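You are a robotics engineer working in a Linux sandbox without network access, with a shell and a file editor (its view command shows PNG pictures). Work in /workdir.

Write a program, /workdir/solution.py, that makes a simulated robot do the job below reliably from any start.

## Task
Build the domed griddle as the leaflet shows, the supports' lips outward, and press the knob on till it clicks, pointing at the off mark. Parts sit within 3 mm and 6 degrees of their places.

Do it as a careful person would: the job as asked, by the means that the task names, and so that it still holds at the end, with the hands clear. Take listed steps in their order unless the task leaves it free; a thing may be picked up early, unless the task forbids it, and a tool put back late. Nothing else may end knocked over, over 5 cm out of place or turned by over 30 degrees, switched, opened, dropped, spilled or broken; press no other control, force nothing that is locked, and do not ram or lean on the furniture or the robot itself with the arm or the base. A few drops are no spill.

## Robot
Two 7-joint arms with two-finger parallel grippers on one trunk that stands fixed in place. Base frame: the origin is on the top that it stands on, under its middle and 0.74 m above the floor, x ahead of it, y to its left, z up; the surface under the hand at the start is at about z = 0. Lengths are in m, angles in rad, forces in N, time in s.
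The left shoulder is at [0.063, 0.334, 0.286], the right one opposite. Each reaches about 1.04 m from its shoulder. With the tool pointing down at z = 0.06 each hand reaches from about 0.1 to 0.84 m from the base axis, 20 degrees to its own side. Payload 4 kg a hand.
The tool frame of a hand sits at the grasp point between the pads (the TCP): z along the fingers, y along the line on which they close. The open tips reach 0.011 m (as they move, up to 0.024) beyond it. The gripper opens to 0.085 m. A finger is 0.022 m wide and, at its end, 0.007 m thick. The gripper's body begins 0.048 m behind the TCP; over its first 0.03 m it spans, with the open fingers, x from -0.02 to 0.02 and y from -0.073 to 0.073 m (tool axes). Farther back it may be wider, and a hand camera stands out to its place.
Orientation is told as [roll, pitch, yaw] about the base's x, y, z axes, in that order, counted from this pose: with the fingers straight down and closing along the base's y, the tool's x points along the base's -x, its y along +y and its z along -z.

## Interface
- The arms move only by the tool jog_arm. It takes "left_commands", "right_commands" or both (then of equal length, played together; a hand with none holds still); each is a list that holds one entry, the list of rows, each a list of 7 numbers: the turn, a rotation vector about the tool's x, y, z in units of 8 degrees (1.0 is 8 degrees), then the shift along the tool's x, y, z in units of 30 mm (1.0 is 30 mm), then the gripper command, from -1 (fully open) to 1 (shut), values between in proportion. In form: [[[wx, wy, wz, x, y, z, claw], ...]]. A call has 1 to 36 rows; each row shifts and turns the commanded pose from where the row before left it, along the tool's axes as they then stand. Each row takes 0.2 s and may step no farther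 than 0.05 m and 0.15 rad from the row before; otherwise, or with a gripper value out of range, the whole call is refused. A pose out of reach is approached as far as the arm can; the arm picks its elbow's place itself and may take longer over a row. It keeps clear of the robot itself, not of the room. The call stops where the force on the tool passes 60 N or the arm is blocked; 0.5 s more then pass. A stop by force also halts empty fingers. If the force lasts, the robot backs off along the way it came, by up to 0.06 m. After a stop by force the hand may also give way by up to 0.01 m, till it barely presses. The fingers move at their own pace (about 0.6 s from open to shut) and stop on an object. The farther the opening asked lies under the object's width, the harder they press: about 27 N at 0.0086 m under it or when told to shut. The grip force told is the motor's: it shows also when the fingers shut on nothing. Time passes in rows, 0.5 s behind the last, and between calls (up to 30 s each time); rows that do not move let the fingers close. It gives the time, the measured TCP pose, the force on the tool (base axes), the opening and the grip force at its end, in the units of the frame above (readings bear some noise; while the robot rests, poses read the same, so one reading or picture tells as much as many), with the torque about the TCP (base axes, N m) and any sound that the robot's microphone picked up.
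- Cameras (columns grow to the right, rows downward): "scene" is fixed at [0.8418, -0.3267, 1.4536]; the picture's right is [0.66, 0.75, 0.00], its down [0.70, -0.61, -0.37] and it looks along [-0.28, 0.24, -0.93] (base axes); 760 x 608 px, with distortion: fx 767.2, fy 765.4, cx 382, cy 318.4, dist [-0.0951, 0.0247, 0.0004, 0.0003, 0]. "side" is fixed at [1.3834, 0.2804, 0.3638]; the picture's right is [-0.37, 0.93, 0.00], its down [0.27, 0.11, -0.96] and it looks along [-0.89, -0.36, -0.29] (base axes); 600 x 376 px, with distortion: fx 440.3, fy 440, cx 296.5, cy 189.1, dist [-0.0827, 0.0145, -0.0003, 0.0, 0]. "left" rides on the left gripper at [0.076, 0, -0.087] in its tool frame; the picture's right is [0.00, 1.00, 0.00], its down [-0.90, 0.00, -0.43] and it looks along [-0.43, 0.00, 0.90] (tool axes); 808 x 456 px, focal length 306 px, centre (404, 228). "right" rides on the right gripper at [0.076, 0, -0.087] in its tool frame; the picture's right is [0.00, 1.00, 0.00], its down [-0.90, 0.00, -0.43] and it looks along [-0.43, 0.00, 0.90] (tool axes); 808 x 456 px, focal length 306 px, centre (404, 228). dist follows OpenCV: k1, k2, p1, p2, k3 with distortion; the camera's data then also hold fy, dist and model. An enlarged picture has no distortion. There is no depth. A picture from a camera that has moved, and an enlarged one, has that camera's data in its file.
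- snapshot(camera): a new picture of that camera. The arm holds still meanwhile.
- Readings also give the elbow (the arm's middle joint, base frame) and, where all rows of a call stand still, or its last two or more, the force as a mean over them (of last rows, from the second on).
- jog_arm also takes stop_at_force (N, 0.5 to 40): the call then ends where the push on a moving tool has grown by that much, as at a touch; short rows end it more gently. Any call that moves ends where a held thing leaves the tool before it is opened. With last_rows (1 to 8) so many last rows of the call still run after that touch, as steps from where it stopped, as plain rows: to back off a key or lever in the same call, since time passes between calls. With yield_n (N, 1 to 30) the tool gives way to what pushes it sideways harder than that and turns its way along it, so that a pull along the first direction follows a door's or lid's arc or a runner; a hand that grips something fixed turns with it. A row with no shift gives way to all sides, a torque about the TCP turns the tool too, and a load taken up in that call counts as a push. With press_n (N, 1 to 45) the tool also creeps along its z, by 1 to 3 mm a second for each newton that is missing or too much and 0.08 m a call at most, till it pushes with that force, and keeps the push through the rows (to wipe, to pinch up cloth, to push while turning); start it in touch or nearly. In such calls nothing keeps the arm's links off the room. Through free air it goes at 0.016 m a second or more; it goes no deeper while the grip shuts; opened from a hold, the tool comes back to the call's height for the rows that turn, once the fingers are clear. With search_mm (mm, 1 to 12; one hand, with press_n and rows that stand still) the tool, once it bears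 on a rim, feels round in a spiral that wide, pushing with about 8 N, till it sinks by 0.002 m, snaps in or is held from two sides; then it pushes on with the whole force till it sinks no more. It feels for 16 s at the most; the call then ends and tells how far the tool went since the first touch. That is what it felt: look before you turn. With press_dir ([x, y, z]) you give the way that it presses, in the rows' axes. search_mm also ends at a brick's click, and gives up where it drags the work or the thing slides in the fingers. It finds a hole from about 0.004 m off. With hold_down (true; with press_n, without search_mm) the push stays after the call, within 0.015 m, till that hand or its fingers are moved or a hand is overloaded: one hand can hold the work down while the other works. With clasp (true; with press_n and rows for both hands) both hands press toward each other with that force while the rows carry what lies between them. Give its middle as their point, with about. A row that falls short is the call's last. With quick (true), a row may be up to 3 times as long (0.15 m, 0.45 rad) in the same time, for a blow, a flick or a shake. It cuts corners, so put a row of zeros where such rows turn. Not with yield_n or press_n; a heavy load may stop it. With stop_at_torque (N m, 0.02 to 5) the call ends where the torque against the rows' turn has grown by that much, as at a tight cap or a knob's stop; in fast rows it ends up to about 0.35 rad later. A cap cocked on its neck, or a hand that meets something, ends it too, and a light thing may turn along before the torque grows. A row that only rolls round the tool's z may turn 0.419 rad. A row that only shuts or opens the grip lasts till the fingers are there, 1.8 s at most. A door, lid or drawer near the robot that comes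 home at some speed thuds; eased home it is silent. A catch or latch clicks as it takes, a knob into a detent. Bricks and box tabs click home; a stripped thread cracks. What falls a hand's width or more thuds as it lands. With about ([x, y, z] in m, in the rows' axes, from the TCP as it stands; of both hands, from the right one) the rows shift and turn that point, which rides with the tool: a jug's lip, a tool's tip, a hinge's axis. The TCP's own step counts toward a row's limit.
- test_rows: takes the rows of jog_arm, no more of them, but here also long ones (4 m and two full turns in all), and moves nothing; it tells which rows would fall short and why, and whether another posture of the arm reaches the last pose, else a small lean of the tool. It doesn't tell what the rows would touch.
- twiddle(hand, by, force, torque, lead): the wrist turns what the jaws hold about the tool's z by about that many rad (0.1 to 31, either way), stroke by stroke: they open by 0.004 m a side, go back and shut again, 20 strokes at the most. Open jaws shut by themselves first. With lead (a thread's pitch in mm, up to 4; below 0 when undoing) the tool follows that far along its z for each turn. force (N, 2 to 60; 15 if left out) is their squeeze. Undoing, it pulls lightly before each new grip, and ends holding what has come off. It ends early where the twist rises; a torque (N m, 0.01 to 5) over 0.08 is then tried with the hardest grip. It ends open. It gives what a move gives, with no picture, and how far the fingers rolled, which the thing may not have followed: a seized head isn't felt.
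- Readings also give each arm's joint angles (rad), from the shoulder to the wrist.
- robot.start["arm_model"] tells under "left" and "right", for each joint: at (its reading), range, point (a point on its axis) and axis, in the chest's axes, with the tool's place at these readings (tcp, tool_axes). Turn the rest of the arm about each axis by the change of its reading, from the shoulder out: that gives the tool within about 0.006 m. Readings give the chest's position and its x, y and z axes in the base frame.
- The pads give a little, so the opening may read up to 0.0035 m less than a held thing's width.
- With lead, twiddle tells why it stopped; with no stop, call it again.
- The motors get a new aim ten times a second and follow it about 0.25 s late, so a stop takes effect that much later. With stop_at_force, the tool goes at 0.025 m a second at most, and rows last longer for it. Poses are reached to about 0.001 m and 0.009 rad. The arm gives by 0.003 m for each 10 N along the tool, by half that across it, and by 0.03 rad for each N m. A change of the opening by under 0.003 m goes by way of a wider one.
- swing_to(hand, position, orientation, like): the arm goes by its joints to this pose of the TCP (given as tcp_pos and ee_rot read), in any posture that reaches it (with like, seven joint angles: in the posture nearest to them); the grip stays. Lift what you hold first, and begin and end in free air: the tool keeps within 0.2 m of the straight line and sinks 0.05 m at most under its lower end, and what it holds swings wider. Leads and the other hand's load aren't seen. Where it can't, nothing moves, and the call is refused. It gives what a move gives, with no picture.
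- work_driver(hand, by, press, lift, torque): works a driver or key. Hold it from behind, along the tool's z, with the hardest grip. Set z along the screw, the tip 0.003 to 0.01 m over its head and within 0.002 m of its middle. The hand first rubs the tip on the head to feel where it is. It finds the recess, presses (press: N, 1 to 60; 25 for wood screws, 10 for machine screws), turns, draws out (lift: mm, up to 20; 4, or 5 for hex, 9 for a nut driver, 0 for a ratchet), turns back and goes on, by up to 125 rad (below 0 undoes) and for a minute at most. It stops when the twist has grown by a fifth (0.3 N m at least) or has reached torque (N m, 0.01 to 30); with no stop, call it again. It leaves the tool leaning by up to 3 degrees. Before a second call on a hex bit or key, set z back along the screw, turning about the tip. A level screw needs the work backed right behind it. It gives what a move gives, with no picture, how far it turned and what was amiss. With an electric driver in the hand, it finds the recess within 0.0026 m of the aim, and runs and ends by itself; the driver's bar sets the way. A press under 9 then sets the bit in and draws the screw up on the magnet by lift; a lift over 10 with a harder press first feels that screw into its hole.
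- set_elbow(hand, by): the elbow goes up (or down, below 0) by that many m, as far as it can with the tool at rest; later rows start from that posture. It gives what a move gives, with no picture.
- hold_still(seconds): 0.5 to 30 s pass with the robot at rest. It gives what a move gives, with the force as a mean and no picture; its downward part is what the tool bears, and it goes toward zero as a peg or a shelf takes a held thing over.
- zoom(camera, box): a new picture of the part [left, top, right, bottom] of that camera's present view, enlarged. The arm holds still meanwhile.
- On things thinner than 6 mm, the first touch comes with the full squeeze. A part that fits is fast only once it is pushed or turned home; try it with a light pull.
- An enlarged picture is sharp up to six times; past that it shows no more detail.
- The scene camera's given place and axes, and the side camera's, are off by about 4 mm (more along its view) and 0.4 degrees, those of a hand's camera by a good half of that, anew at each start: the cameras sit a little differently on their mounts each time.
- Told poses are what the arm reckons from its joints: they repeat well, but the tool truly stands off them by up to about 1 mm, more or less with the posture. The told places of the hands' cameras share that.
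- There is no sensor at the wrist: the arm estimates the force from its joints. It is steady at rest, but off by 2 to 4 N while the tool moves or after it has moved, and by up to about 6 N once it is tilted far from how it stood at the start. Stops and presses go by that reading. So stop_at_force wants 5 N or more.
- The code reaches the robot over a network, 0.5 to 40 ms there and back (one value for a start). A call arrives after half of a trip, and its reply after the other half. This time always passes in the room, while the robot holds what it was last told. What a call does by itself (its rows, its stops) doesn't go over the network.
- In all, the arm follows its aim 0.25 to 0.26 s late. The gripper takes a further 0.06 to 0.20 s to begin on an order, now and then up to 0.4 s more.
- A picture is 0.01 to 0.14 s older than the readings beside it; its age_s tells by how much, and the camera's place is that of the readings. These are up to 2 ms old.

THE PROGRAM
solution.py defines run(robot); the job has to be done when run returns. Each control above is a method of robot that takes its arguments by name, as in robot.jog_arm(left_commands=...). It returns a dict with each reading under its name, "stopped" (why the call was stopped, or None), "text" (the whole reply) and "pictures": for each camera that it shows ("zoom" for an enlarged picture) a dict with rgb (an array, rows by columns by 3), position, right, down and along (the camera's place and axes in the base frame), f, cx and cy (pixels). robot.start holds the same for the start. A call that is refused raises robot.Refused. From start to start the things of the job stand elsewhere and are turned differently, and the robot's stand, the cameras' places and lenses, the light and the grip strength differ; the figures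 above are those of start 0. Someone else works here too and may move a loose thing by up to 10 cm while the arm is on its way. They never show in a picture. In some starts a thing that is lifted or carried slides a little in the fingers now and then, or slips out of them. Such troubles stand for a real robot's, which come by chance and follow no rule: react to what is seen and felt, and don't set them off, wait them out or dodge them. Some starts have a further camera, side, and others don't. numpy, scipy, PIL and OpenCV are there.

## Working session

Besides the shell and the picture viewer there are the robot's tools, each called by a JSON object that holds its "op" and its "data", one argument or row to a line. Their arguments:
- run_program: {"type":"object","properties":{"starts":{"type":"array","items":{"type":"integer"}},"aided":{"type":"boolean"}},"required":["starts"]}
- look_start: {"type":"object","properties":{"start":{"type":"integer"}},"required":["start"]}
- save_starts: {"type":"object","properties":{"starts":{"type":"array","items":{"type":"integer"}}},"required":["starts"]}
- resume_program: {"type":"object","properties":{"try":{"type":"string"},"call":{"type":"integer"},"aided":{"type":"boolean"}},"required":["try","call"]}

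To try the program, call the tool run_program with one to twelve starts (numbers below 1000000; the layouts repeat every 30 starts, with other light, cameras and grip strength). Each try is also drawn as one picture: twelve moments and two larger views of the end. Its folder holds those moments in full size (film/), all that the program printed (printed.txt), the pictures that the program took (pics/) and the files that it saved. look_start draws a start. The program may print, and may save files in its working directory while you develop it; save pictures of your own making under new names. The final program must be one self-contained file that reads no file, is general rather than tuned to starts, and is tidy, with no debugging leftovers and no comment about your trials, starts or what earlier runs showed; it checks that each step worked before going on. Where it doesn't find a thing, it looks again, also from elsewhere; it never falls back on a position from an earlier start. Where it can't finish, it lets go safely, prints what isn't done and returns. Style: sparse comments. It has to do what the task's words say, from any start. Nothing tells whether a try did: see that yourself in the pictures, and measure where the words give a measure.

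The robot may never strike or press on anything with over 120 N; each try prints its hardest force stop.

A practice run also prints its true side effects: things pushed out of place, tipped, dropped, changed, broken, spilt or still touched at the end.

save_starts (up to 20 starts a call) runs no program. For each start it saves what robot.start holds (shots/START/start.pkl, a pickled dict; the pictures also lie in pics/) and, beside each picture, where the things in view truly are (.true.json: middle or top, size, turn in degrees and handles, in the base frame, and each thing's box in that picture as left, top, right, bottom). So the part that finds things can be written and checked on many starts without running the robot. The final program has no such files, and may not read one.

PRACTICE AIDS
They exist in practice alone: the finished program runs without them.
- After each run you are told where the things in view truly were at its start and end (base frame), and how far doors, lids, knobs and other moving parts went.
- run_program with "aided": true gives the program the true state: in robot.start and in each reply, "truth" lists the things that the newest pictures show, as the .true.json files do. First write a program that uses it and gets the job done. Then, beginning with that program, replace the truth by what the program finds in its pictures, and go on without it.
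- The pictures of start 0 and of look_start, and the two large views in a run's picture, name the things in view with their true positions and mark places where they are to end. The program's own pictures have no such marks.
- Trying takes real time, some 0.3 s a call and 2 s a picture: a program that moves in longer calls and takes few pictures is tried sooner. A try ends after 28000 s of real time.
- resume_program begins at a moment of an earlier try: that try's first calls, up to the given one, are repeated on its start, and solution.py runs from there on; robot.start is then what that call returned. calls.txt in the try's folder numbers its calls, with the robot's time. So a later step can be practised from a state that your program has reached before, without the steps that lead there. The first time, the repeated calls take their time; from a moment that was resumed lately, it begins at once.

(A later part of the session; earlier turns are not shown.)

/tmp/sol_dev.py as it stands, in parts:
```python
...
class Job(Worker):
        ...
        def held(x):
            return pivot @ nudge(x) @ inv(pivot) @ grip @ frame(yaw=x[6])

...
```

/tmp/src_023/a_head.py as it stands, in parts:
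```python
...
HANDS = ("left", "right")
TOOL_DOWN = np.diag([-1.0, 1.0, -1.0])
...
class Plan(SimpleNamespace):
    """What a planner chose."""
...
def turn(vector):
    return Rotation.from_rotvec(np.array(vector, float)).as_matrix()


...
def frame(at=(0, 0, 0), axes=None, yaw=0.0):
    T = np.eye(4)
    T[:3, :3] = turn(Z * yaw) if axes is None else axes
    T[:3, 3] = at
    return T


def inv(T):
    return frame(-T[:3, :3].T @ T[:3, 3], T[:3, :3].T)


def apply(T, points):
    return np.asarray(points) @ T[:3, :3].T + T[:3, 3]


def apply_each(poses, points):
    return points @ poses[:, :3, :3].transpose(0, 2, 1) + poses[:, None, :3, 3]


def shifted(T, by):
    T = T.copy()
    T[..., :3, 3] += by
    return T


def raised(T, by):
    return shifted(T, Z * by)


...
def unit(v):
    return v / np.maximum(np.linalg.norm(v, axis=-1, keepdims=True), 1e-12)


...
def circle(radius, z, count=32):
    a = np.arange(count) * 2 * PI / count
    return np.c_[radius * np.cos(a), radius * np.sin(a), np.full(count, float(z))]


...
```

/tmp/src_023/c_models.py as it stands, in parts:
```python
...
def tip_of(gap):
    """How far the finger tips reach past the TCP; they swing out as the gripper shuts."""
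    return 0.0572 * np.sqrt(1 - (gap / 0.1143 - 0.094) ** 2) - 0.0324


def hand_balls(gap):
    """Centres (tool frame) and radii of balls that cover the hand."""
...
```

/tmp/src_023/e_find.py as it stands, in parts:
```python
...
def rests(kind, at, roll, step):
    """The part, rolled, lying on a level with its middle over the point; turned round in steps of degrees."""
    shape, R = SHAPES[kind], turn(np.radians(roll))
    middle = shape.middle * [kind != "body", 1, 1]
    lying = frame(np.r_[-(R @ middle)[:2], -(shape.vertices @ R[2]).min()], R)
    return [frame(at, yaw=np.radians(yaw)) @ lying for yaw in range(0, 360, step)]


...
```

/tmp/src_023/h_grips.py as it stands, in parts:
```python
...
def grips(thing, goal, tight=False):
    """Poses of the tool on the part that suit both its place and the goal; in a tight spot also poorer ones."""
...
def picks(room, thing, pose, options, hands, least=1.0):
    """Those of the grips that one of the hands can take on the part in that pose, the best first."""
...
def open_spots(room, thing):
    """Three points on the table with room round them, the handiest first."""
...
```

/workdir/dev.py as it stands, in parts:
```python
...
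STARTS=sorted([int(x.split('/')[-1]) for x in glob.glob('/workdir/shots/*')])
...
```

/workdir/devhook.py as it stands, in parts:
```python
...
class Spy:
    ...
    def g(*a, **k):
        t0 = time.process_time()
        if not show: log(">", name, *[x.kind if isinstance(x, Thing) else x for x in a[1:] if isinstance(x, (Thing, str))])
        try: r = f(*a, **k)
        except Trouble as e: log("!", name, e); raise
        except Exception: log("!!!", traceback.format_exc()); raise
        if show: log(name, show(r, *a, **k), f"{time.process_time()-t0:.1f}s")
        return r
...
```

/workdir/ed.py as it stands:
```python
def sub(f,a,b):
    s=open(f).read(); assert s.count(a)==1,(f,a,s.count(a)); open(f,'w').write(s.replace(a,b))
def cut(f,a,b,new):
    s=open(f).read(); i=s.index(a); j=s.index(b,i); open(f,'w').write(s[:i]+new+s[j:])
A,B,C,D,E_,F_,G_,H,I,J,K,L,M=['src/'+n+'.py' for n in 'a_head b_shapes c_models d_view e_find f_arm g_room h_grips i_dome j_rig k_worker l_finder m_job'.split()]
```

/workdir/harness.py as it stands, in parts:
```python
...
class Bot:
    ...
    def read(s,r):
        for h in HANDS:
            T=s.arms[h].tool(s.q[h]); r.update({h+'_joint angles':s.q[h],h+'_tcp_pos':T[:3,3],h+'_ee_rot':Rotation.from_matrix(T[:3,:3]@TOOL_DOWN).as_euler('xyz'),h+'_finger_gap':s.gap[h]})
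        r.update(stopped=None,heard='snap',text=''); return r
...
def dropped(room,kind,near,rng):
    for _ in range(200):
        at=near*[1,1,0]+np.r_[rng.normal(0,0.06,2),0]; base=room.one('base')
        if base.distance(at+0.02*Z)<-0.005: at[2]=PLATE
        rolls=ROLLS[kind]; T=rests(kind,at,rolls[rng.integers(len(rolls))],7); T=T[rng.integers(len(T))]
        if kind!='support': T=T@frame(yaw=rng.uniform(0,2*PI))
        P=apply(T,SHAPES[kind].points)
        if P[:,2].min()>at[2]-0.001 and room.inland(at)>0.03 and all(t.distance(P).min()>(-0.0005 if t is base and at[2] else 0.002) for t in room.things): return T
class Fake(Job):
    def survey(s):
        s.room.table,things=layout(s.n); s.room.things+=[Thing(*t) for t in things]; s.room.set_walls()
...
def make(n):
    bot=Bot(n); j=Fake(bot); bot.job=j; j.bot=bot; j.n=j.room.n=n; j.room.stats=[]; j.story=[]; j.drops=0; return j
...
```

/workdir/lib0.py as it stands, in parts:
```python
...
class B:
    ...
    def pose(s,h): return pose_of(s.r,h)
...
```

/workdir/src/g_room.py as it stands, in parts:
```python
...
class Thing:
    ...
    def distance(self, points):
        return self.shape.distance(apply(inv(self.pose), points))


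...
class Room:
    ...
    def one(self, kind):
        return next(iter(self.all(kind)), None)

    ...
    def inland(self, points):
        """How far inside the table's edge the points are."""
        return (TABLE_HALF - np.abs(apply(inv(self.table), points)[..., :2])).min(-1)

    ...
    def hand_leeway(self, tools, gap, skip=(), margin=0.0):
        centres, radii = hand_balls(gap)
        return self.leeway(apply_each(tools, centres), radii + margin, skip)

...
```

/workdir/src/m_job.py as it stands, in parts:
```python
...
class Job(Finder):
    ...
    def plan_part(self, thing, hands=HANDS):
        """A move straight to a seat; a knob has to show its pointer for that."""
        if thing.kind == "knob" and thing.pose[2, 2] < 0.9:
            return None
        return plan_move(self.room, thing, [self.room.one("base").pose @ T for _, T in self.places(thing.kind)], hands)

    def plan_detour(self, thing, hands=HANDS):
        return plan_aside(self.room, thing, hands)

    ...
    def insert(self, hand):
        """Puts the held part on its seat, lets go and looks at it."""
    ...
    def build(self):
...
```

```bash
cd /workdir && export OMP_NUM_THREADS=1 OPENBLAS_NUM_THREADS=1; cat > /tmp/h9.py <<'E'
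import sys; sys.path.insert(0,'/workdir')
from harness import *
# which grips exist for a lying body, by the fork's roll, toward upright
j=make(10); j.survey(); r=j.room; b=r.one('body')
for roll in (90,56):
  for spin_ in range(0,360,15):
    T=rests('body',np.array([0.3,0.2,0]),roll*X,360)[0]@frame(yaw=np.radians(spin_))
    if apply(T,b.shape.vertices)[:,2].min()<-0.001: continue
    t=Thing('body',T)
    print(roll,spin_,'fork z',apply(T,[0.035,0,0.02])[2].round(3),len(grips(t,frame())),len(grips(t,frame(),True)),len(grips(t,raised(frame(),0.024))),[round(min([g.cost for g in grips(t,frame())],default=0),1)])
E
python /tmp/h9.py; cat /tmp/har.txt | tail -n +14
```

```text
90 0 fork z 0.026 10 52 10 [np.float64(3.4)]
90 15 fork z 0.035 16 74 16 [np.float64(2.4)]
90 30 fork z 0.043 28 129 28 [np.float64(1.6)]
90 45 fork z 0.051 40 195 40 [np.float64(1.6)]
90 60 fork z 0.056 46 239 46 [np.float64(1.6)]
90 75 fork z 0.06 56 281 56 [np.float64(1.6)]
90 90 fork z 0.061 56 281 56 [np.float64(1.6)]
90 105 fork z 0.06 56 282 56 [np.float64(1.6)]
90 120 fork z 0.056 46 240 46 [np.float64(1.6)]
90 135 fork z 0.051 40 196 40 [np.float64(1.6)]
90 150 fork z 0.043 28 130 28 [np.float64(1.6)]
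90 165 fork z 0.035 16 74 16 [np.float64(2.4)]
90 180 fork z 0.026 10 52 10 [np.float64(3.4)]
90 195 fork z 0.017 18 108 18 [np.float64(2.4)]
90 210 fork z 0.008 30 171 30 [np.float64(1.6)]
90 330 fork z 0.008 30 172 30 [np.float64(1.6)]
90 345 fork z 0.017 18 108 18 [np.float64(2.4)]
56 0 fork z 0.023 54 326 54 [np.float64(2.2)]
56 15 fork z 0.031 52 321 52 [np.float64(1.5)]
56 30 fork z 0.038 62 349 62 [np.float64(0.8)]
56 45 fork z 0.044 80 443 80 [np.float64(0.7)]
56 60 fork z 0.048 98 541 98 [np.float64(0.7)]
56 75 fork z 0.051 116 641 116 [np.float64(0.7)]
56 90 fork z 0.052 130 713 130 [np.float64(0.7)]
56 105 fork z 0.051 116 641 116 [np.float64(0.7)]
56 120 fork z 0.048 98 542 98 [np.float64(0.7)]
56 135 fork z 0.044 80 444 80 [np.float64(0.7)]
56 150 fork z 0.038 62 350 62 [np.float64(0.8)]
56 165 fork z 0.031 52 322 52 [np.float64(1.5)]
56 180 fork z 0.023 54 326 54 [np.float64(2.2)]
56 195 fork z 0.016 52 323 52 [np.float64(1.6)]
56 210 fork z 0.009 64 385 64 [np.float64(0.9)]
56 330 fork z 0.009 64 386 64 [np.float64(0.9)]
56 345 fork z 0.016 52 324 52 [np.float64(1.6)]
```

```bash
cd /workdir && export OMP_NUM_THREADS=1 OPENBLAS_NUM_THREADS=1; cat > /tmp/h10.py <<'E'
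import sys; sys.path.insert(0,'/workdir')
from harness import *
n,p,seed=int(sys.argv[1]),0.5,int(sys.argv[2])
j=make(n); j.p=p; j.rng=np.random.default_rng(seed*100+n)
_sd=Fake.set_down; c=[0]
def sd(s,hand,*a):
    th=s.rig.held[hand].thing; _sd(s,hand,*a); c[0]+=1
    print(th.kind,hand,th.middle,'axis',th.pose[:3,2],'fork',th.pose[:3,0],'spots',[x[:2] for x in open_spots(s.room,th)],len(grips(th,frame())), len(picks(s.room,th,th.pose,grips(th,frame()),HANDS)))
    if c[0]>4: sys.exit()
Fake.set_down=sd
try: j.build()
except Exception as e: print(e)
E
python /tmp/h10.py 10 8; python /tmp/h10.py 4 7
```

```text
Trouble: drop
Trouble: drop
body left [0.24 0.13 0.03] axis [ 0.54  0.84 -0.  ] fork [-0.84  0.54  0.09] spots [array([0.5 , 0.18]), array([0.37, 0.18]), array([0.25, 0.13])] 12 0
body left [0.24 0.13 0.03] axis [ 0.54  0.84 -0.  ] fork [-0.84  0.54  0.09] spots [array([0.5 , 0.18]), array([0.37, 0.18]), array([0.6 , 0.25])] 12 0
body left [0.37 0.18 0.03] axis [ 0.54  0.84 -0.  ] fork [-0.84  0.54  0.09] spots [array([0.5 , 0.18]), array([0.37, 0.18]), array([0.6 , 0.25])] 12 0
body left [0.37 0.17 0.03] axis [-0.21  0.98 -0.  ] fork [-0.97 -0.21  0.09] spots [array([0.5 , 0.18]), array([0.6 , 0.25]), array([0.42, 0.28])] 12 0
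body left [0.42 0.27 0.03] axis [-0.21  0.98 -0.  ] fork [-0.97 -0.21  0.09] spots [array([0.5 , 0.18]), array([0.6 , 0.25]), array([0.42, 0.28])] 12 0
Trouble: drop
Trouble: drop
body right [ 0.37 -0.02  0.03] axis [-0.88 -0.47 -0.  ] fork [-0.47  0.88  0.08] spots [array([0.37, 0.  ]), array([0.5, 0.2]), array([0.4 , 0.13])] 12 0
body right [0.4  0.13 0.03] axis [-0.88 -0.47 -0.  ] fork [-0.47  0.88  0.08] spots [array([0.5, 0.2]), array([0.4 , 0.13]), array([0.37, 0.25])] 12 0
body left [0.37 0.26 0.03] axis [-0.88 -0.47 -0.  ] fork [-0.47  0.88  0.08] spots [array([0.5, 0.2]), array([0.37, 0.25]), array([0.57, 0.3 ])] 12 0
body left [0.37 0.26 0.03] axis [-0.88 -0.47 -0.  ] fork [-0.47  0.88  0.08] spots [array([0.5, 0.2]), array([0.57, 0.3 ]), array([0.45, 0.33])] 12 0
body left [0.45 0.33 0.03] axis [-0.88 -0.47 -0.  ] fork [-0.47  0.88  0.08] spots [array([0.5, 0.2]), array([0.57, 0.3 ]), array([0.45, 0.33])] 12 0
```

```bash
cd /workdir && export OMP_NUM_THREADS=1 OPENBLAS_NUM_THREADS=1; cat /tmp/har.txt | tail -n +14; python - <<'E'
from ed import *
s=open(H).read().rstrip('\n')
open(H,'w').write(s+'''


def plan_push(room, thing):
    """How shut fingers can push a part that no grip suits out of its corner, or None."""
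    points, (centres, radii) = apply(thing.pose, thing.shape.points[::5]), hand_balls(0.002)
    middle, options = np.r_[thing.middle[:2], points[:, 2].min() + 0.005], []
    for way in circle(1, 0, 12):
        swept = points + np.outer((0, 0.015, 0.03, 0.045, 0.06), way)[:, None]
        gaps = np.min([t.distance(swept) for t in room.things if t is not thing] + [room.inland(swept)], (0, 2))
        if gaps.min() < min(gaps[0], 0.005) - 0.002:
            continue
        for yaw, tilt in itertools.product(np.radians(range(0, 360, 30)), np.radians(range(-60, 61, 20))):
            axes = turn(Z * yaw) @ turn(Y * tilt) @ TOOL_DOWN
            tool = frame(middle + 0.011 * abs(np.sin(tilt)) * Z - tip_of(0) * axes[:, 2], axes)
            stroke = np.array([shifted(tool, -back * way) for back in np.arange(-0.03, 0.06, 0.004)])
            touching = np.flatnonzero((thing.distance(apply_each(stroke, centres)) - radii).min(1) < 0.003)
            stroke = stroke[:touching.max(initial=len(stroke) * (not len(touching))) + 2]
            if len(stroke) < 23 and room.hand_leeway(stroke[::3], 0.002, [thing]).min() > 0.55:
                options.append(Plan(tool=inv(thing.pose) @ stroke[-1], by=stroke[0, :3, 3] - stroke[-1, :3, 3],
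                                    opening=0.002, cost=tilt**2 - 60 * gaps[-1]))
    return next(iter(picks(room, thing, thing.pose, options, HANDS, 0.55)), None)


''')
E
cat > /tmp/h11.py <<'E'
import sys; sys.path.insert(0,'/workdir')
from harness import *
def trial(a):
    n,seed=a
    rng=np.random.default_rng(seed); j=make(n); j.survey(); r=j.room
    kind=['body','ring','cap','knob','support'][rng.integers(5)]; r.things.remove(r.one(kind))
    T=dropped(r,kind,np.array([0.06,rng.uniform(-0.1,0.1),0]),rng); th=Thing(kind,T); r.things.append(th); story=f'{n} {kind} {th.middle} up{T[2,:3]}'
    for k in range(4):
        if j.plan_part(th) or j.plan_detour(th): return k,story
        t0=time.process_time(); p=plan_push(r,th)
        if not p: return -1,story+' NO PUSH'
        th.pose=shifted(th.pose,unit(p.by)*(np.linalg.norm(p.by)-0.004)); story+=f' push{p.by} {p.hand} {time.process_time()-t0:.0f}s'
    return -1,story
if __name__=='__main__':
    with Pool(2) as P: R=P.map(trial,[(STARTS[k%30],k) for k in range(120)],1)
    for k,s in R:
        if k: print(k,s)
    print(np.unique([k for k,s in R],return_counts=True))
E
timeout 570 python /tmp/h11.py
```

```text
-1 1 cap [0.08 0.01 0.03] up[ 0.46 -0.89  0.  ] NO PUSH
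1 5 body [0.14 0.04 0.03] up[0.01 1.   0.  ] push[0.   0.06 0.  ] left 1s
1 7 knob [ 0.09 -0.04  0.02] up[-0.52  0.85  0.  ] push[0.06 0.03 0.  ] left 1s
1 16 body [ 0.1  -0.01  0.02] up[-0.13 -0.82  0.56] push[-0.   -0.08  0.  ] left 2s
-1 23 body [0.13 0.01 0.03] up[0.28 0.96 0.  ] push[ 0.   -0.07  0.  ] right 2s push[0.03 0.06 0.  ] left 2s push[-0.04 -0.07  0.  ] left 2s push[0.03 0.06 0.  ] left 1s
(array([-1,  0,  1]), array([  2, 115,   3]))
```

```bash
cd /workdir && pkill -f harness.py; cat /tmp/har.txt | tail -30; wc -l src/*.py; cat build.sh; ls
```

```text
 4 FAIL cpu74 t1796 sw268 top0.27 noroute0 bR DROP[ 0.21 -0.2   0.04]up[0. 0. 1.] bL DROP[ 0.2  -0.31  0.07]up[ 0.08 -1.    0.  ] bR down90 bR down90 bL down90 bL down90 bL down90 bL down90 bL down90 bL down90 bR down90 sR down0 sR down0 sR down0 bR down90 bR down90 bR down90 bR down90 cR down0 bR down90 bR down90 kR down0 bR do
 7 FAIL cpu11 t117 sw18 top0.15 noroute0 bR rL cL DROP[0.07 0.05 0.03]up[0.71 0.71 0.  ]  Trouble: no grip suits the capx1; /l_finder.py", line 112, in look_further
10 FAIL cpu7 t80 sw14 top0.15 noroute0 bR DROP[0.12 0.04 0.03]up[0.12 0.99 0.  ] kL down0  Trouble: no grip suits the bodyx1; /l_finder.py", line 112, in look_further
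20 ok cpu26 t378 sw56 top0.26 noroute1 bR DROP[0.09 0.16 0.03]up[-0. -0. -1.] bL down70 bL DROP[0.5  0.56 0.  ]up[0. 0. 1.] bL rL cL sL sL sR kL  Trouble: the left arm has no free wayx1
ok 27 clean 26 of 30
 2 FAIL cpu14 t123 sw20 top0.15 noroute0 bL rL DROP[ 0.15 -0.1   0.02]up[ 0. -0. -1.] rR DROP[0.08 0.01 0.02]up[ 0.  0. -1.]  Trouble: no grip suits the ringx1; /l_finder.py", line 112, in look_further
10 FAIL cpu63 t1783 sw251 top0.18 noroute0 bR DROP[0.24 0.01 0.03]up[ 0.91 -0.41  0.  ] bR DROP[0.13 0.02 0.03]up[0.09 1.   0.  ] bL down90 bL down90 bL down90 bL down90 bL down90 bL down90 bL down90 bL down90 bL down90 bL down90 bL down90 bL down90 bL down90 bL down90 bL down90 bL down90 bL down90 bL down90 bL down90 bL down90 
ok 28 clean 28 of 30
15 ok cpu28 t415 sw57 top0.15 noroute1 bR DROP[0.25 0.1  0.07]up[ 0.  0. -1.] bL down70 bL DROP[0.2  0.12 0.  ]up[0. 0. 1.] bR rR cR sL sL sL kR  Trouble: the right arm has no free wayx1
ok 30 clean 29 of 30
15 ok cpu28 t390 sw55 top0.23 noroute1 bR DROP[0.3  0.18 0.05]up[0.66 0.5  0.56] bL DROP[0.26 0.15 0.07]up[ 0.  0. -1.] bL down70 bL rR cR sL sL sL kR  Trouble: the right arm has no free wayx1
24 ok cpu23 t457 sw82 top0.21 noroute0 bR DROP[0.1  0.06 0.03]up[-0. -0. -1.] bL down180 bR DROP[0.39 0.32 0.03]up[0.97 0.23 0.  ] bL down0 bL rL cL sL sR sL down0 sL kR {'short@6fit_part/take'} 
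ok 30 clean 28 of 30
 4 FAIL cpu4 t51 sw10 top0.00 noroute0 bR DROP[ 0.12 -0.49  0.03]up[0.25 0.97 0.  ]  Trouble: no grip suits the bodyx1; /l_finder.py", line 112, in look_further
ok 29 clean 29 of 30
   122 src/a_head.py
    61 src/b_shapes.py
   116 src/c_models.py
   165 src/d_view.py
   249 src/e_find.py
   107 src/f_arm.py
   200 src/g_room.py
   172 src/h_grips.py
    92 src/i_dome.py
   149 src/j_rig.py
    65 src/k_worker.py
   276 src/l_finder.py
   360 src/m_job.py
  2134 total
#!/bin/sh
cd /workdir; cat src/*.py > solution.py
[ "$1" = dev ] && cat devhook.py >> solution.py
python3 -m py_compile solution.py && rm -rf __pycache__
alltruth.txt
build.sh
dev.py
devhook.py
drops.py
e1.py
ed.py
exp.py
fake.py
fix.npy
geo.pkl
geo.py
geo2.py
geo3.py
harness.py
lg.sh
lib0.py
mont.py
pics
reg.py
regshow.py
replay.py
runs
shots
slips.py
solution.py
src
start0
stats.py
t.py
t1.py
t10.py
t2.py
t3.py
t4.py
t5.py
t6.py
t7.py
t8.py
t9.py
v
```

```bash
cd /workdir && cat src/h_grips.py
```

```text
# ---------------------------------------------------------------- gripping the small parts

# Widths across the part's y and x, height of the grip's middle, how far the tips go past it, their lowest place.
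GRIPS = {
    "body": (0.0518, 0.0518, 0.024, 0.005, 0.018),
    "ring": (0.0554, 0.0554, 0.0155, 0.006, 0.003),
    "cap": (0.0556, 0.0556, 0.0125, 0.0035, 0.004),
    "knob": (0.033, 0.033, 0.011, 0.006, 0.004),
    "support": (0.0132, 0.0218, 0.03, 0.007, 0.0145),
}
# A support can also be pinched end to end, beside its lip or on it: the widths and the grips' middles.
ENDWAYS = ((0.0407, np.array([-0.003, 0, 0.02035])), (0.0517, np.array([0.0078, 0, 0.02585])))
# The lean (degrees) at which an overturned part is set down: the discs then tip upright, the knob lies on its side.
TIPPED = {"body": 70, "ring": 72, "cap": 76, "knob": 90, "support": 90}


def pinches(kind, tight):
    """Ways to pinch a part: a turn that brings y onto the closing line, the width and the grip's middle."""
    across_y, across_x, height = GRIPS[kind][:3]
    heights, step = ([height, 0.017, 0.037][:1 + 2 * tight], 90) if kind == "support" else ([height], 15)
    ways = [(turn(Z * np.radians(yaw)), across_x if yaw % 180 else across_y, h * Z)
            for yaw in range(0, 360, step) for h in heights]
    if tight and kind == "support":
        ways += [(turn(X * side * PI / 2), width, middle) for side in (1, -1) for width, middle in ENDWAYS]
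    return ways


def grips(thing, goal, tight=False):
    """Poses of the tool on the part that suit both its place and the goal; in a tight spot also poorer ones."""
    bite, lowest = GRIPS[thing.kind][3:]
    offsets = corners(np.linspace(-0.009, 0.009, 19), [0], np.arange(bite, -0.001, -0.0005))
    aims = corners((0, -0.008, 0.008), [0], (bite, 0.002)) if tight else [bite * Z]
    misses = 100 * np.linalg.norm((offsets[:, None] - aims) * [0.5, 0, 1], axis=2)
    ups, found = np.array([thing.pose[2, :3], goal[2, :3]]), []
    grounds = np.where(ups[:, 2] > 0.9, lowest, (thing.shape.vertices @ ups.T).min(0) + 0.002)
    grounds = np.maximum(grounds, [0.002 - thing.pose[2, 3], 0.002 - goal[2, 3]])
    for (R, width, middle), tilt in itertools.product(pinches(thing.kind, tight), range(-180, 180, 10)):
        axes = R @ turn(Y * np.radians(tilt)) @ TOOL_DOWN
        leans, slants = np.arccos((-ups @ axes[:, 2]).clip(-1, 1)), np.abs(ups @ axes[:, :2])
        if leans.max() > 1.25 or slants[:, 1].max() > 0.6:
            continue
        tips = middle + offsets @ axes.T
        clear = (tips @ ups.T - slants @ [0.011, width / 2] >= grounds).all(1)
        centres, radii = hand_balls(width + 0.003)
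        for k in set(np.where(clear[:, None], misses, np.inf).argmin(0)) if clear.any() else ():
            tool = frame(tips[k] - tip_of(width) * axes[:, 2], axes)
            if (thing.shape.distance(apply(tool, centres)) - radii).min() > 0.001:
                cost = (leans**2).sum() + 3 * slants[:, 1].sum() + misses[k, 0]
                found.append(Plan(tool=tool, width=width, opening=width + (0.008 if tight else 0.013), cost=cost))
    return found


def backed_off(tools, height):
    """The tool poses lifted straight, and from there up and back till the TCP is that high."""
    near = raised(tools, 0.03)
    way = Z - tools[..., :3, 2]
    return near, shifted(near, way / way[..., 2:] * (height - near[..., 2:3, 3]).clip(0.02))


def approaches(room, hand, tools, gap, height, skip, least=1.0):
    """For each tool pose: the cost of going there from above, and the posture to start from."""
    arm, cost, start = room.arms[hand], np.full(len(tools), np.inf), np.zeros((len(tools), 7))
    near, far = backed_off(tools, height)
    leeway = np.min([room.hand_leeway(T, gap, skip) for T in (tools, (tools + near) / 2, near, (near + far) / 2)]
                    + [room.hand_leeway(far, gap, skip, 0.01)], 0)
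    fits = np.flatnonzero(leeway > least)
    q, index = arm.postures(tools[fits]) if len(fits) else ([], [])
    if len(q):
        index = fits[index]
        above, reached = arm.solve(q, far[index], 6)
        links = np.minimum(room.link_leeway(hand, q), room.link_leeway(hand, above, 0.007))
        total = (np.maximum(arm.strain(q), arm.strain(above)) + 2 / links.clip(0.1) + 2 / leeway[index]
                 + 0.1 * np.abs(above - room.rig.joints(hand)).max(1))
        for k in np.argsort(-total):
            if reached[k] and links[k] > least and above[k, 3] > 0.3:
                cost[index[k]], start[index[k]] = total[k], above[k]
    return cost, start


def beneath(room, thing):
    """The part itself and those that it is to lie on."""
    return [thing] + [t for t in room.things if thing.kind in ROUND and t.seat is not None]


def turns_of(kind, place):
    """The poses in which a part of that kind fills the place."""
    step = 15 if kind in ROUND else 180 if kind == "dome" else 360
    return [place @ frame(yaw=yaw) for yaw in np.radians(range(0, 360, step))]


def picks(room, thing, pose, options, hands, least=1.0):
    """Those of the grips that one of the hands can take on the part in that pose, the best first."""
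    found = []
    for hand, opening in itertools.product(hands, {grip.opening for grip in options}):
        group = [grip for grip in options if grip.opening == opening]
        costs, starts = approaches(room, hand, pose @ [grip.tool for grip in group], opening, 0.115, [thing], least)
        found += [grip.dearer(cost, thing=thing, hand=hand, start=start)
                  for grip, cost, start in zip(group, costs, starts) if np.isfinite(cost)]
    return sorted(found, key=lambda pick: pick.cost)


def plan_move(room, thing, goals, hands=HANDS, least=1.0):
    """The best hand and grip for taking a part from where it is to one of the goals (all leaning alike), or None."""
    best, skip = None, beneath(room, thing)
    options = grips(thing, goals[0], least < 1) if goals else []
    for pick in picks(room, thing, thing.pose, options, hands, least)[:80]:
        if best and pick.cost + 0.7 > best.cost:
            break
        costs, _ = approaches(room, pick.hand, np.array(goals) @ pick.tool, pick.width + 0.008, 0.15, skip)
        pick.cost, pick.goal = pick.cost + costs.min(), goals[costs.argmin()]
        if pick.cost < (best.cost if best else np.inf):
            best = pick
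    return best


def open_spots(room, thing):
    """Three points on the table with room round them, the handiest first."""
    points = corners(np.arange(0.15, 0.8, 0.025), np.arange(-0.8, 0.8, 0.025), [0])
    clear = np.min([t.distance(points + 0.012 * Z) for t in room.things if t is not thing] + [room.inland(points)], 0)
    reach = np.linalg.norm(points[:, None] - [arm.shoulder for arm in room.arms.values()], axis=2).min(1)
    cost = (sum(0.4 * np.linalg.norm(points - t.middle, axis=1) for t in (thing, room.one("base")))
            + sum(np.linalg.norm(points - place, axis=1) < 0.1 for place in thing.trail)
            + np.abs(reach - 0.55) - 5 * clear.clip(max=0.11))
    spots = []
    for k in np.argsort(cost):
        if len(spots) < 3 and clear[k] > 0.06 and all(np.linalg.norm(points[k] - spot) > 0.12 for spot in spots):
            spots.append(points[k])
    return spots


def resting_places(room, thing, roll):
    """Poses in open spots for the part rolled that way; a lying one is to be easy to stand up from them."""
    places = [T for spot in open_spots(room, thing) for T in rests(thing.kind, spot, roll, 45)]
    if not places or abs(places[0][2, 2]) > 0.2:
        return places
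    options = sorted(grips(Thing(thing.kind, places[0]), frame()), key=lambda grip: grip.cost)[:4]
    costs = [min((pick.cost for pick in picks(room, thing, T, options, HANDS)), default=99) for T in places]
    return [T for T, cost in zip(places, costs) if cost < min(costs) + 1.5]


def plan_aside(room, thing, hands=HANDS):
    """A move to an open spot of the table that leaves the part as near to upright as one grip can."""
    sides = circle(TIPPED[thing.kind], 0, 4 if thing.kind == "support" else 12) if thing.pose[2, 2] < -0.5 else []
    as_it_is = [np.degrees(turn_vector(thing.pose[:3, :3]))]
    for rolls, least in (([0 * X], 1), (sides, 1), (as_it_is, 1), (as_it_is, 0.55), (as_it_is, 0.25)):
        plans = [plan_move(room, thing, resting_places(room, thing, roll), hands, least) for roll in rolls]
        if any(plans):
            return min(filter(None, plans), key=lambda plan: plan.cost)
    return None


def plan_push(room, thing):
    """How shut fingers can push a part that no grip suits out of its corner, or None."""
    points, (centres, radii) = apply(thing.pose, thing.shape.points[::5]), hand_balls(0.002)
    middle, options = np.r_[thing.middle[:2], points[:, 2].min() + 0.005], []
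    for way in circle(1, 0, 12):
        swept = points + np.outer((0, 0.015, 0.03, 0.045, 0.06), way)[:, None]
        gaps = np.min([t.distance(swept) for t in room.things if t is not thing] + [room.inland(swept)], (0, 2))
        if gaps.min() < min(gaps[0], 0.005) - 0.002:
            continue
        for yaw, tilt in itertools.product(np.radians(range(0, 360, 30)), np.radians(range(-60, 61, 20))):
            axes = turn(Z * yaw) @ turn(Y * tilt) @ TOOL_DOWN
            tool = frame(middle + 0.011 * abs(np.sin(tilt)) * Z - tip_of(0) * axes[:, 2], axes)
            stroke = np.array([shifted(tool, -back * way) for back in np.arange(-0.03, 0.06, 0.004)])
            touching = np.flatnonzero((thing.distance(apply_each(stroke, centres)) - radii).min(1) < 0.003)
            stroke = stroke[:touching.max(initial=len(stroke) * (not len(touching))) + 2]
            if len(stroke) < 23 and room.hand_leeway(stroke[::3], 0.002, [thing]).min() > 0.55:
                options.append(Plan(tool=inv(thing.pose) @ stroke[-1], by=stroke[0, :3, 3] - stroke[-1, :3, 3],
                                    opening=0.002, cost=tilt**2 - 60 * gaps[-1]))
    return next(iter(picks(room, thing, thing.pose, options, HANDS, 0.55)), None)
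```

```bash
cd /workdir && cat src/m_job.py
```

```text
# ---------------------------------------------------------------- the job

# How far above its seat a part is still clear of it.
ENTRY = {"body": 0.029, "ring": 0.009, "cap": 0.008, "support": 0.011, "knob": 0.014}


class Job(Finder):
    """Fits the parts in the leaflet's order."""

    def places(self, kind):
        """Where a part of that kind may go on the base, as pairs of a seat and a pose."""
        return [(seat, T) for seat in self.room.free_seats(kind) for T in turns_of(kind, seat)]

    def plan_part(self, thing, hands=HANDS):
        """A move straight to a seat; a knob has to show its pointer for that."""
        if thing.kind == "knob" and thing.pose[2, 2] < 0.9:
            return None
        return plan_move(self.room, thing, [self.room.one("base").pose @ T for _, T in self.places(thing.kind)], hands)

    def plan_detour(self, thing, hands=HANDS):
        return plan_aside(self.room, thing, hands)

    def choose(self, kind):
        """Plans the next move: a part to its seat if possible, else that part or a neighbour to an open spot."""
        room, things = self.room, sorted(self.search(kind), key=lambda thing: len(thing.trail))
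        for thing in (thing for thing in things if thing in room.things):
            plan = self.plan_part(thing)
            hands = [plan.hand] if plan and not thing.trail else HANDS
            self.study(thing, hands)
            for seat in room.free_seats(kind):
                if kind != "knob" and fills(thing, room.one("base").pose @ seat):
                    thing.seat = seat
                    return None, None
            plan = self.plan_part(thing, hands) or self.plan_part(thing)
            if plan:
                return plan, self.plan_part
        for thing in (thing for thing in things if thing in room.things):
            near = [t for t in room.loose(*PAINT) if distance_between(t, thing) < 0.13]
            for mover in sorted(near, key=lambda t: distance_between(t, thing) + 0.05 * len(t.trail)):
                plan = self.plan_detour(mover)
                if plan:
                    return plan, self.plan_detour
        for thing in room.loose(kind):
            thing.studied = False
            self.forget(thing)
        raise Trouble(f"no grip suits the {kind}")

    def take(self, plan, replan):
        """Picks a part up, after a last look at it; returns the plan that it was done by."""
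        rig, room, thing = self.rig, self.room, plan.thing
        for tolerance in (1, 1.5, 2.5):
            hand, before = plan.hand, thing.pose
            rig.fingers({hand: plan.opening})
            self.go(hand, plan.start)
            if not self.examine(thing, [rig.zoom(hand, thing.middle, 0.045)], 0.012):
                raise Trouble(f"the {thing.kind} isn't where it was")
            if thing.kind in ROUND or thing.kind == "knob" and thing.pose[2, 2] < 0.9:
                thing.pose = thing.pose @ frame(yaw=yaw_of(inv(thing.pose) @ before))
            distance, angle = apart(before, thing.pose)
            if distance < 0.004 * tolerance and angle < 0.2 * tolerance:
                break
            plan = replan(thing, [hand])
            if plan is None:
                raise Trouble(f"no grip suits the {thing.kind}")
        else:
            raise Trouble(f"the {thing.kind} doesn't show clearly")
        tool = thing.pose @ plan.tool
        near, far = backed_off(tool, 0.115)
        met = rig.move(hand, far) or rig.move(hand, near, tool, stride=0.005, stop_at_force=7)
        if not met:
            rig.fingers({hand: 0})
        if met or abs(rig.gap(hand) - plan.width + 0.001) > 0.003:
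            rig.arms[hand].shunned.append(plan.start)
            raise Trouble("the hand met something" if met else f"the {thing.kind} isn't gripped")
        rig.held[hand] = Plan(thing=thing, grip=inv(plan.tool))
        room.things.remove(thing)
        if rig.move(hand, near, far, stride=0.015):
            raise Trouble("the lift was stopped")
        return plan

    def in_hand(self, hand, view):
        """Finds how the part sits in the fingers now; returns by how much that has changed."""
        load = self.rig.held[hand]
        kind, shape, before = load.thing.kind, load.thing.shape, load.grip
        down, view.blockers = unit(view.tool[2, :3] * [-1, 0, -1]), []
        pivot = frame(apply(before, GRIPS[kind][2] * Z), np.c_[np.cross(Y, down), Y, down])
        spread = (0.001, 0.0005, 0.004, 0.01, 0.1, 0.02, 0.2 if kind in ("body", "knob") else 1e-4)
        matcher = Matcher(kind, view, apply(view.tool @ before, shape.middle), 0)

        def fit(guess):
            def grip(x):
                return pivot @ nudge(x) @ inv(pivot) @ guess @ frame(yaw=x[6])

            x, share = fit_edges(shape, [view], lambda y: [view.tool @ grip(y)], spread, COARSE[1:])
            score, colour, _ = matcher.slide(view.tool @ grip(x), 0)
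            return Sighting(score=score, colour=colour, edges=share, pose=grip(x))

        seen = fit(before)
        slides = [pivot @ nudge([x, 0, z, 0, pitch, 0]) @ inv(pivot) @ before
                  for x, z, pitch in corners((-0.006, 0, 0.006), (-0.006, 0, 0.006), (-0.3, 0, 0.3))]
        rival = max(map(fit, slides + [before @ frame(yaw=PI)]), key=lambda s: s.score)
        if rival.score > 1.15 * seen.score or not seen:
            seen = rival
        if not seen:
            raise Trouble(f"the {kind} doesn't show in the fingers")
        load.grip = seen.pose
        return apart(before, load.grip)

    def bring(self, hand, goals):
        """Brings the held part over the handiest of the goals, and returns its index."""
        rig, load = self.rig, self.rig.held[hand]
        tools, skip = np.array(goals) @ inv(load.grip), beneath(self.room, load.thing)
        for _ in range(3):
            cost, start = approaches(self.room, hand, tools, rig.gap(hand) + 0.008, 0.15, skip)
            if np.isfinite(cost).any() and self.reach(hand, start[cost.argmin()]):
                return cost.argmin()
        raise Trouble(f"the {load.thing.kind} can't be put there with this grip")

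    def withdraw(self, hands):
        tools = {hand: self.rig.tool(hand) for hand in hands}
        self.rig.move_together({hand: backed_off(T, max(0.14, T[2, 3] + 0.065)) for hand, T in tools.items()}, 0.015)

    def release(self):
        """Lets go of the load where it is."""
        rig, loads = self.rig, self.rig.loads()
        hand, load = next(iter(loads.items()))
        load.thing.pose, rig.held = rig.tool(hand) @ load.grip, dict.fromkeys(HANDS)
        self.room.things.append(load.thing)
        rig.fingers({hand: rig.gap(hand) + (0.01 if load.thing.kind in PAINT else 0.016) for hand in loads})
        self.withdraw(loads)

    def ease_down(self):
        """Lowers the load straight down till it bears, and lets go."""
        rig, loads = self.rig, self.rig.loads()
        hand, load = next(iter(loads.items()))
        height = apply(rig.tool(hand) @ load.grip, load.thing.shape.vertices)[:, 2].min()
        rig.move_together({hand: [raised(rig.tool(hand), -height - 0.012)] for hand in loads}, 0.004, stop_at_force=6)
        self.release()

    def set_down(self, hand, goals):
        tool = goals[self.bring(hand, goals)] @ inv(self.rig.held[hand].grip)
        self.rig.move(hand, raised(tool, 0.03), stride=0.02)
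        self.ease_down()

    def insert(self, hand):
        """Puts the held part on its seat, lets go and looks at it."""
        rig, base, load = self.rig, self.room.one("base"), self.rig.held[hand]
        thing, entry, places = load.thing, ENTRY[load.thing.kind], self.places(load.thing.kind)
        seat, misses = None, 0
        for _ in range(6):
            if seat is None:
                seat, place = places[self.bring(hand, [base.pose @ T for _, T in places])]
                before = base.pose
                self.measure_base([rig.snapshot(hand)])
                if apart(before, base.pose)[0] > 0.01:
                    seat = None
                    continue
            rig.move(hand, raised(base.pose @ place, entry + 0.012) @ inv(load.grip), stride=0.02, rest=1)
            both = np.array([apply(rig.tool(hand) @ load.grip, thing.shape.middle), apply(base.pose @ seat, entry * Z)])
            views, before = [rig.snapshot(hand), rig.zoom(hand, both, 0.035)], base.pose
            distance, angle = self.in_hand(hand, views[1])
            self.measure_base(views, FINE)
            if distance > 0.006 or angle > 0.15 or apart(before, base.pose)[0] > 0.01:
                self.withdraw([hand])
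                seat = None
            elif self.lower(hand, base.pose @ place @ inv(load.grip), misses):
                rig.heard = ""
                self.release()
                if "pop" in rig.heard:
                    raise Trouble(f"the {thing.kind} came off again")
                thing.seat = seat
                if not self.sits(thing, hand):
                    self.check(thing)
                return
            else:
                misses += 1
        raise Trouble(f"the {thing.kind} doesn't go in")

    def lower(self, hand, tool, misses):
        """Lowers the held part till it bears; tells whether it went home, and if not lifts it again."""
        rig, kind = self.rig, self.rig.held[hand].thing.kind
        rig.settle(hand, raised(tool, ENTRY[kind] + 0.004))
        rig.heard = ""
        touched = rig.move(hand, raised(tool, -0.008), stride=0.002, stop_at_force=7)

        def home():
            clicked = kind != "knob" or "snap" in rig.heard or "click" in rig.heard
            slack = min(0.0035 + 0.001 * misses, 0.6 * ENTRY[kind])
            return touched and clicked and rig.tool(hand)[2, 3] < tool[2, 3] + slack

        if touched and not home():
            rig.press(hand, 12, **({"search_mm": 3} if misses else {}))
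        if home():
            return True
        rig.move(hand, raised(rig.tool(hand), tool[2, 3] + ENTRY[kind] + 0.012 - rig.tool(hand)[2, 3]), stride=0.01)
        return False

    def fit_part(self, kind):
        plan, replan = self.choose(kind)
        if plan:
            plan.thing.trail.append(plan.thing.middle)
            plan = self.take(plan, replan)
            if replan == self.plan_part:
                self.insert(plan.hand)
            else:
                self.set_down(plan.hand, [plan.goal])

    def inspect(self):
        """Makes sure that all is still in place before the dome covers it."""
        room = self.room
        hand = self.visit(apply(room.one("base").pose, PLATE * Z), 0.25)
        self.measure_base([self.rig.snapshot(hand)])
        shown = [t for t in room.things if t.seat is not None and t.kind in ("cap", "support", "knob")]
        for thing in [thing for thing in shown if not self.sits(thing, hand)]:
            self.check(thing)

    def take_dome(self, plan):
        """Grips the dome as planned, after a last look at it."""
        rig, room, dome = self.rig, self.room, self.room.one("dome")
        rig.fingers({hand: way.opening for hand, way in plan.grips.items()})
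        (first, way), *rest = plan.grips.items()
        self.go(first, *way.track[:1 if rest else None:2])
        for hand, way in rest:
            if not self.travel(hand, way.track[0]):
                self.go(hand, way.track[0])
                if not self.travel(first, plan.grips[first].track[0]):
                    raise Trouble("the arms are in each other's way")
        before = dome.pose
        self.measure_dome([rig.snapshot(hand) for hand in plan.grips])
        if apart(before, dome.pose)[0] > 0.012:
            raise Trouble("the dome has moved")
        tools = {hand: dome.pose @ way.tool for hand, way in plan.grips.items()}
        ways = {hand: backed_off(tool, dome.pose[2, 3] + 0.12) for hand, tool in tools.items()}
        if (rig.move_together({hand: ways[hand][1:] for hand in ways}) or
                rig.move_together({hand: (ways[hand][0], tools[hand]) for hand in ways}, 0.005, 2, stop_at_force=7)):
            raise Trouble("a hand met something")
        rig.fingers(dict.fromkeys(tools, 0))
        if any(abs(rig.gap(hand) - way.width + 0.001) > 0.004 for hand, way in plan.grips.items()):
            raise Trouble("the dome isn't gripped")
        room.things.remove(dome)
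        for hand in tools:
            rig.held[hand] = Plan(thing=dome, grip=inv(rig.aims[hand]) @ dome.pose)

    def carry(self, *poses, stride=0.02, rest=0, **options):
        """Takes the held dome through the poses."""
        rig, loads = self.rig, self.rig.loads()
        poses = [next(rig.aims[hand] @ load.grip for hand, load in loads.items()), *poses]

        def paths(*steps):
            path = sum((line(A, B, *steps) for A, B in zip(poses, poses[1:])), [])
            return {hand: [T @ inv(load.grip) for T in path + path[-1:] * rest] for hand, load in loads.items()}

        if not rig.reaches(paths(0.04, 0.15)):
            for hand in loads:
                rig.arms[hand].shunned.append(rig.joints(hand))
            raise Trouble("the arms can't carry the dome that way")
        return rig.jog(paths(stride, 0.06), **options)

    def seat_dome(self, place):
        """Lines the held dome up with its place on the base, lowers it onto the supports and checks it."""
        rig, base, dome = self.rig, self.room.one("base"), self.rig.held["left"].thing
        for _ in range(2):
            views, dome.pose = [rig.snapshot(hand) for hand in HANDS], rig.tool("left") @ rig.held["left"].grip
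            self.measure_base(views)
            T, share = fit_round(dome.shape, dome.pose, self.behind(views, dome), HELD, 0.006)
            if share < 0.3:
                raise Trouble("the dome doesn't show in the fingers")
            for hand in HANDS:
                rig.held[hand].grip = inv(rig.aims[hand]) @ T
            self.carry(raised(base.pose @ place, 0.016), stride=0.01, rest=2)
        self.carry(raised(base.pose @ place, -0.005), stride=0.002, stop_at_force=6)
        self.release()
        if not self.dome_sits([rig.snapshot(hand) for hand in HANDS]):
            raise Trouble("the dome may not sit right")

    def dome_sits(self, views):
        base, dome = self.room.one("base"), self.room.one("dome")
        self.measure_base(views)
        dome.pose, share = fit_round(dome.shape, dome.pose, self.behind(views, dome), HELD, 0.006)
        if share > 0.3 and fills(dome, base.pose @ SEATS["dome"][0]):
            dome.seat = SEATS["dome"][0]
        return dome.seat is not None

    def fit_dome(self):
        room, base, (dome,) = self.room, self.room.one("base"), self.search("dome")
        on_base = np.linalg.norm((dome.middle - base.middle)[:2]) < 0.15
        if not on_base:
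            self.inspect()
        views = [self.rig.snapshot(self.visit(dome.middle, 0.3))]
        if on_base and self.dome_sits(views):
            return
        self.measure_dome(views)
        goals = [base.pose @ T for _, T in self.places("dome")]
        plan = plan_carry(room, dome, dome.pose, goals) or plan_drag(room, dome, goals)
        if plan is None:
            raise Trouble("the dome is out of reach")
        self.take_dome(plan)
        if self.carry(*plan.path, rest=2):
            raise Trouble("the dome met something")
        if len(plan.grips) == 2:
            self.seat_dome(inv(base.pose) @ plan.goal)
        else:
            self.carry(plan.goal, rest=1)
            self.release()

    def recover(self):
        """Puts down what is held, and takes the hands up and away from things."""
        rig, room = self.rig, self.room
        for hand, load in rig.loads().items():
            if load.thing.kind in PAINT:
                if rig.tool(hand)[2, 3] < 0.13:
                    self.withdraw([hand])
                load.thing.pose = rig.tool(hand) @ load.grip
                rolls = 0 * X, np.degrees(turn_vector(load.thing.pose[:3, :3]))
                self.attempt(self.set_down, hand, [T for roll in rolls for T in resting_places(room, load.thing, roll)])
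        if rig.loads():
            self.ease_down()
        for hand in HANDS:
            if rig.claws[hand] == 1:
                rig.fingers({hand: rig.gap(hand) + 0.012})
            if rig.tool(hand)[2, 3] < 0.14 and room.travel_leeway(hand, rig.joints(hand)[None])[0] < 0.85:
                self.withdraw([hand])

    def attempt(self, step, *arguments):
        """Runs a step; tells whether it went without trouble."""
        try:
            step(*arguments)
        except (Trouble, LookupError, ValueError, cv2.error) as trouble:
            print(f"Trouble: {trouble}")
            if isinstance(trouble, Slip):
                self.plan_search(trouble.place)
            return False
        return True

    def advance(self, kind):
        self.recover()
        for hand in HANDS:
            if hand not in self.rig.fixes:
                self.calibrate(hand)
        if kind == "dome":
            self.fit_dome()
        else:
            self.fit_part(kind)

    def undone(self):
        return [kind for kind in SEATS if self.room.free_seats(kind)]

    def build(self):
        self.survey()
        troubles = 0
        for _ in range(70):
            if self.undone() and troubles < 30:
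                troubles += not self.attempt(self.advance, self.undone()[0])
        if not self.attempt(self.recover) and self.rig.loads():
            self.attempt(self.ease_down)
        print("Not done: " + ", ".join(self.undone()) if self.undone() else "The griddle is built.")


def run(robot):
    Job(robot).build()
```

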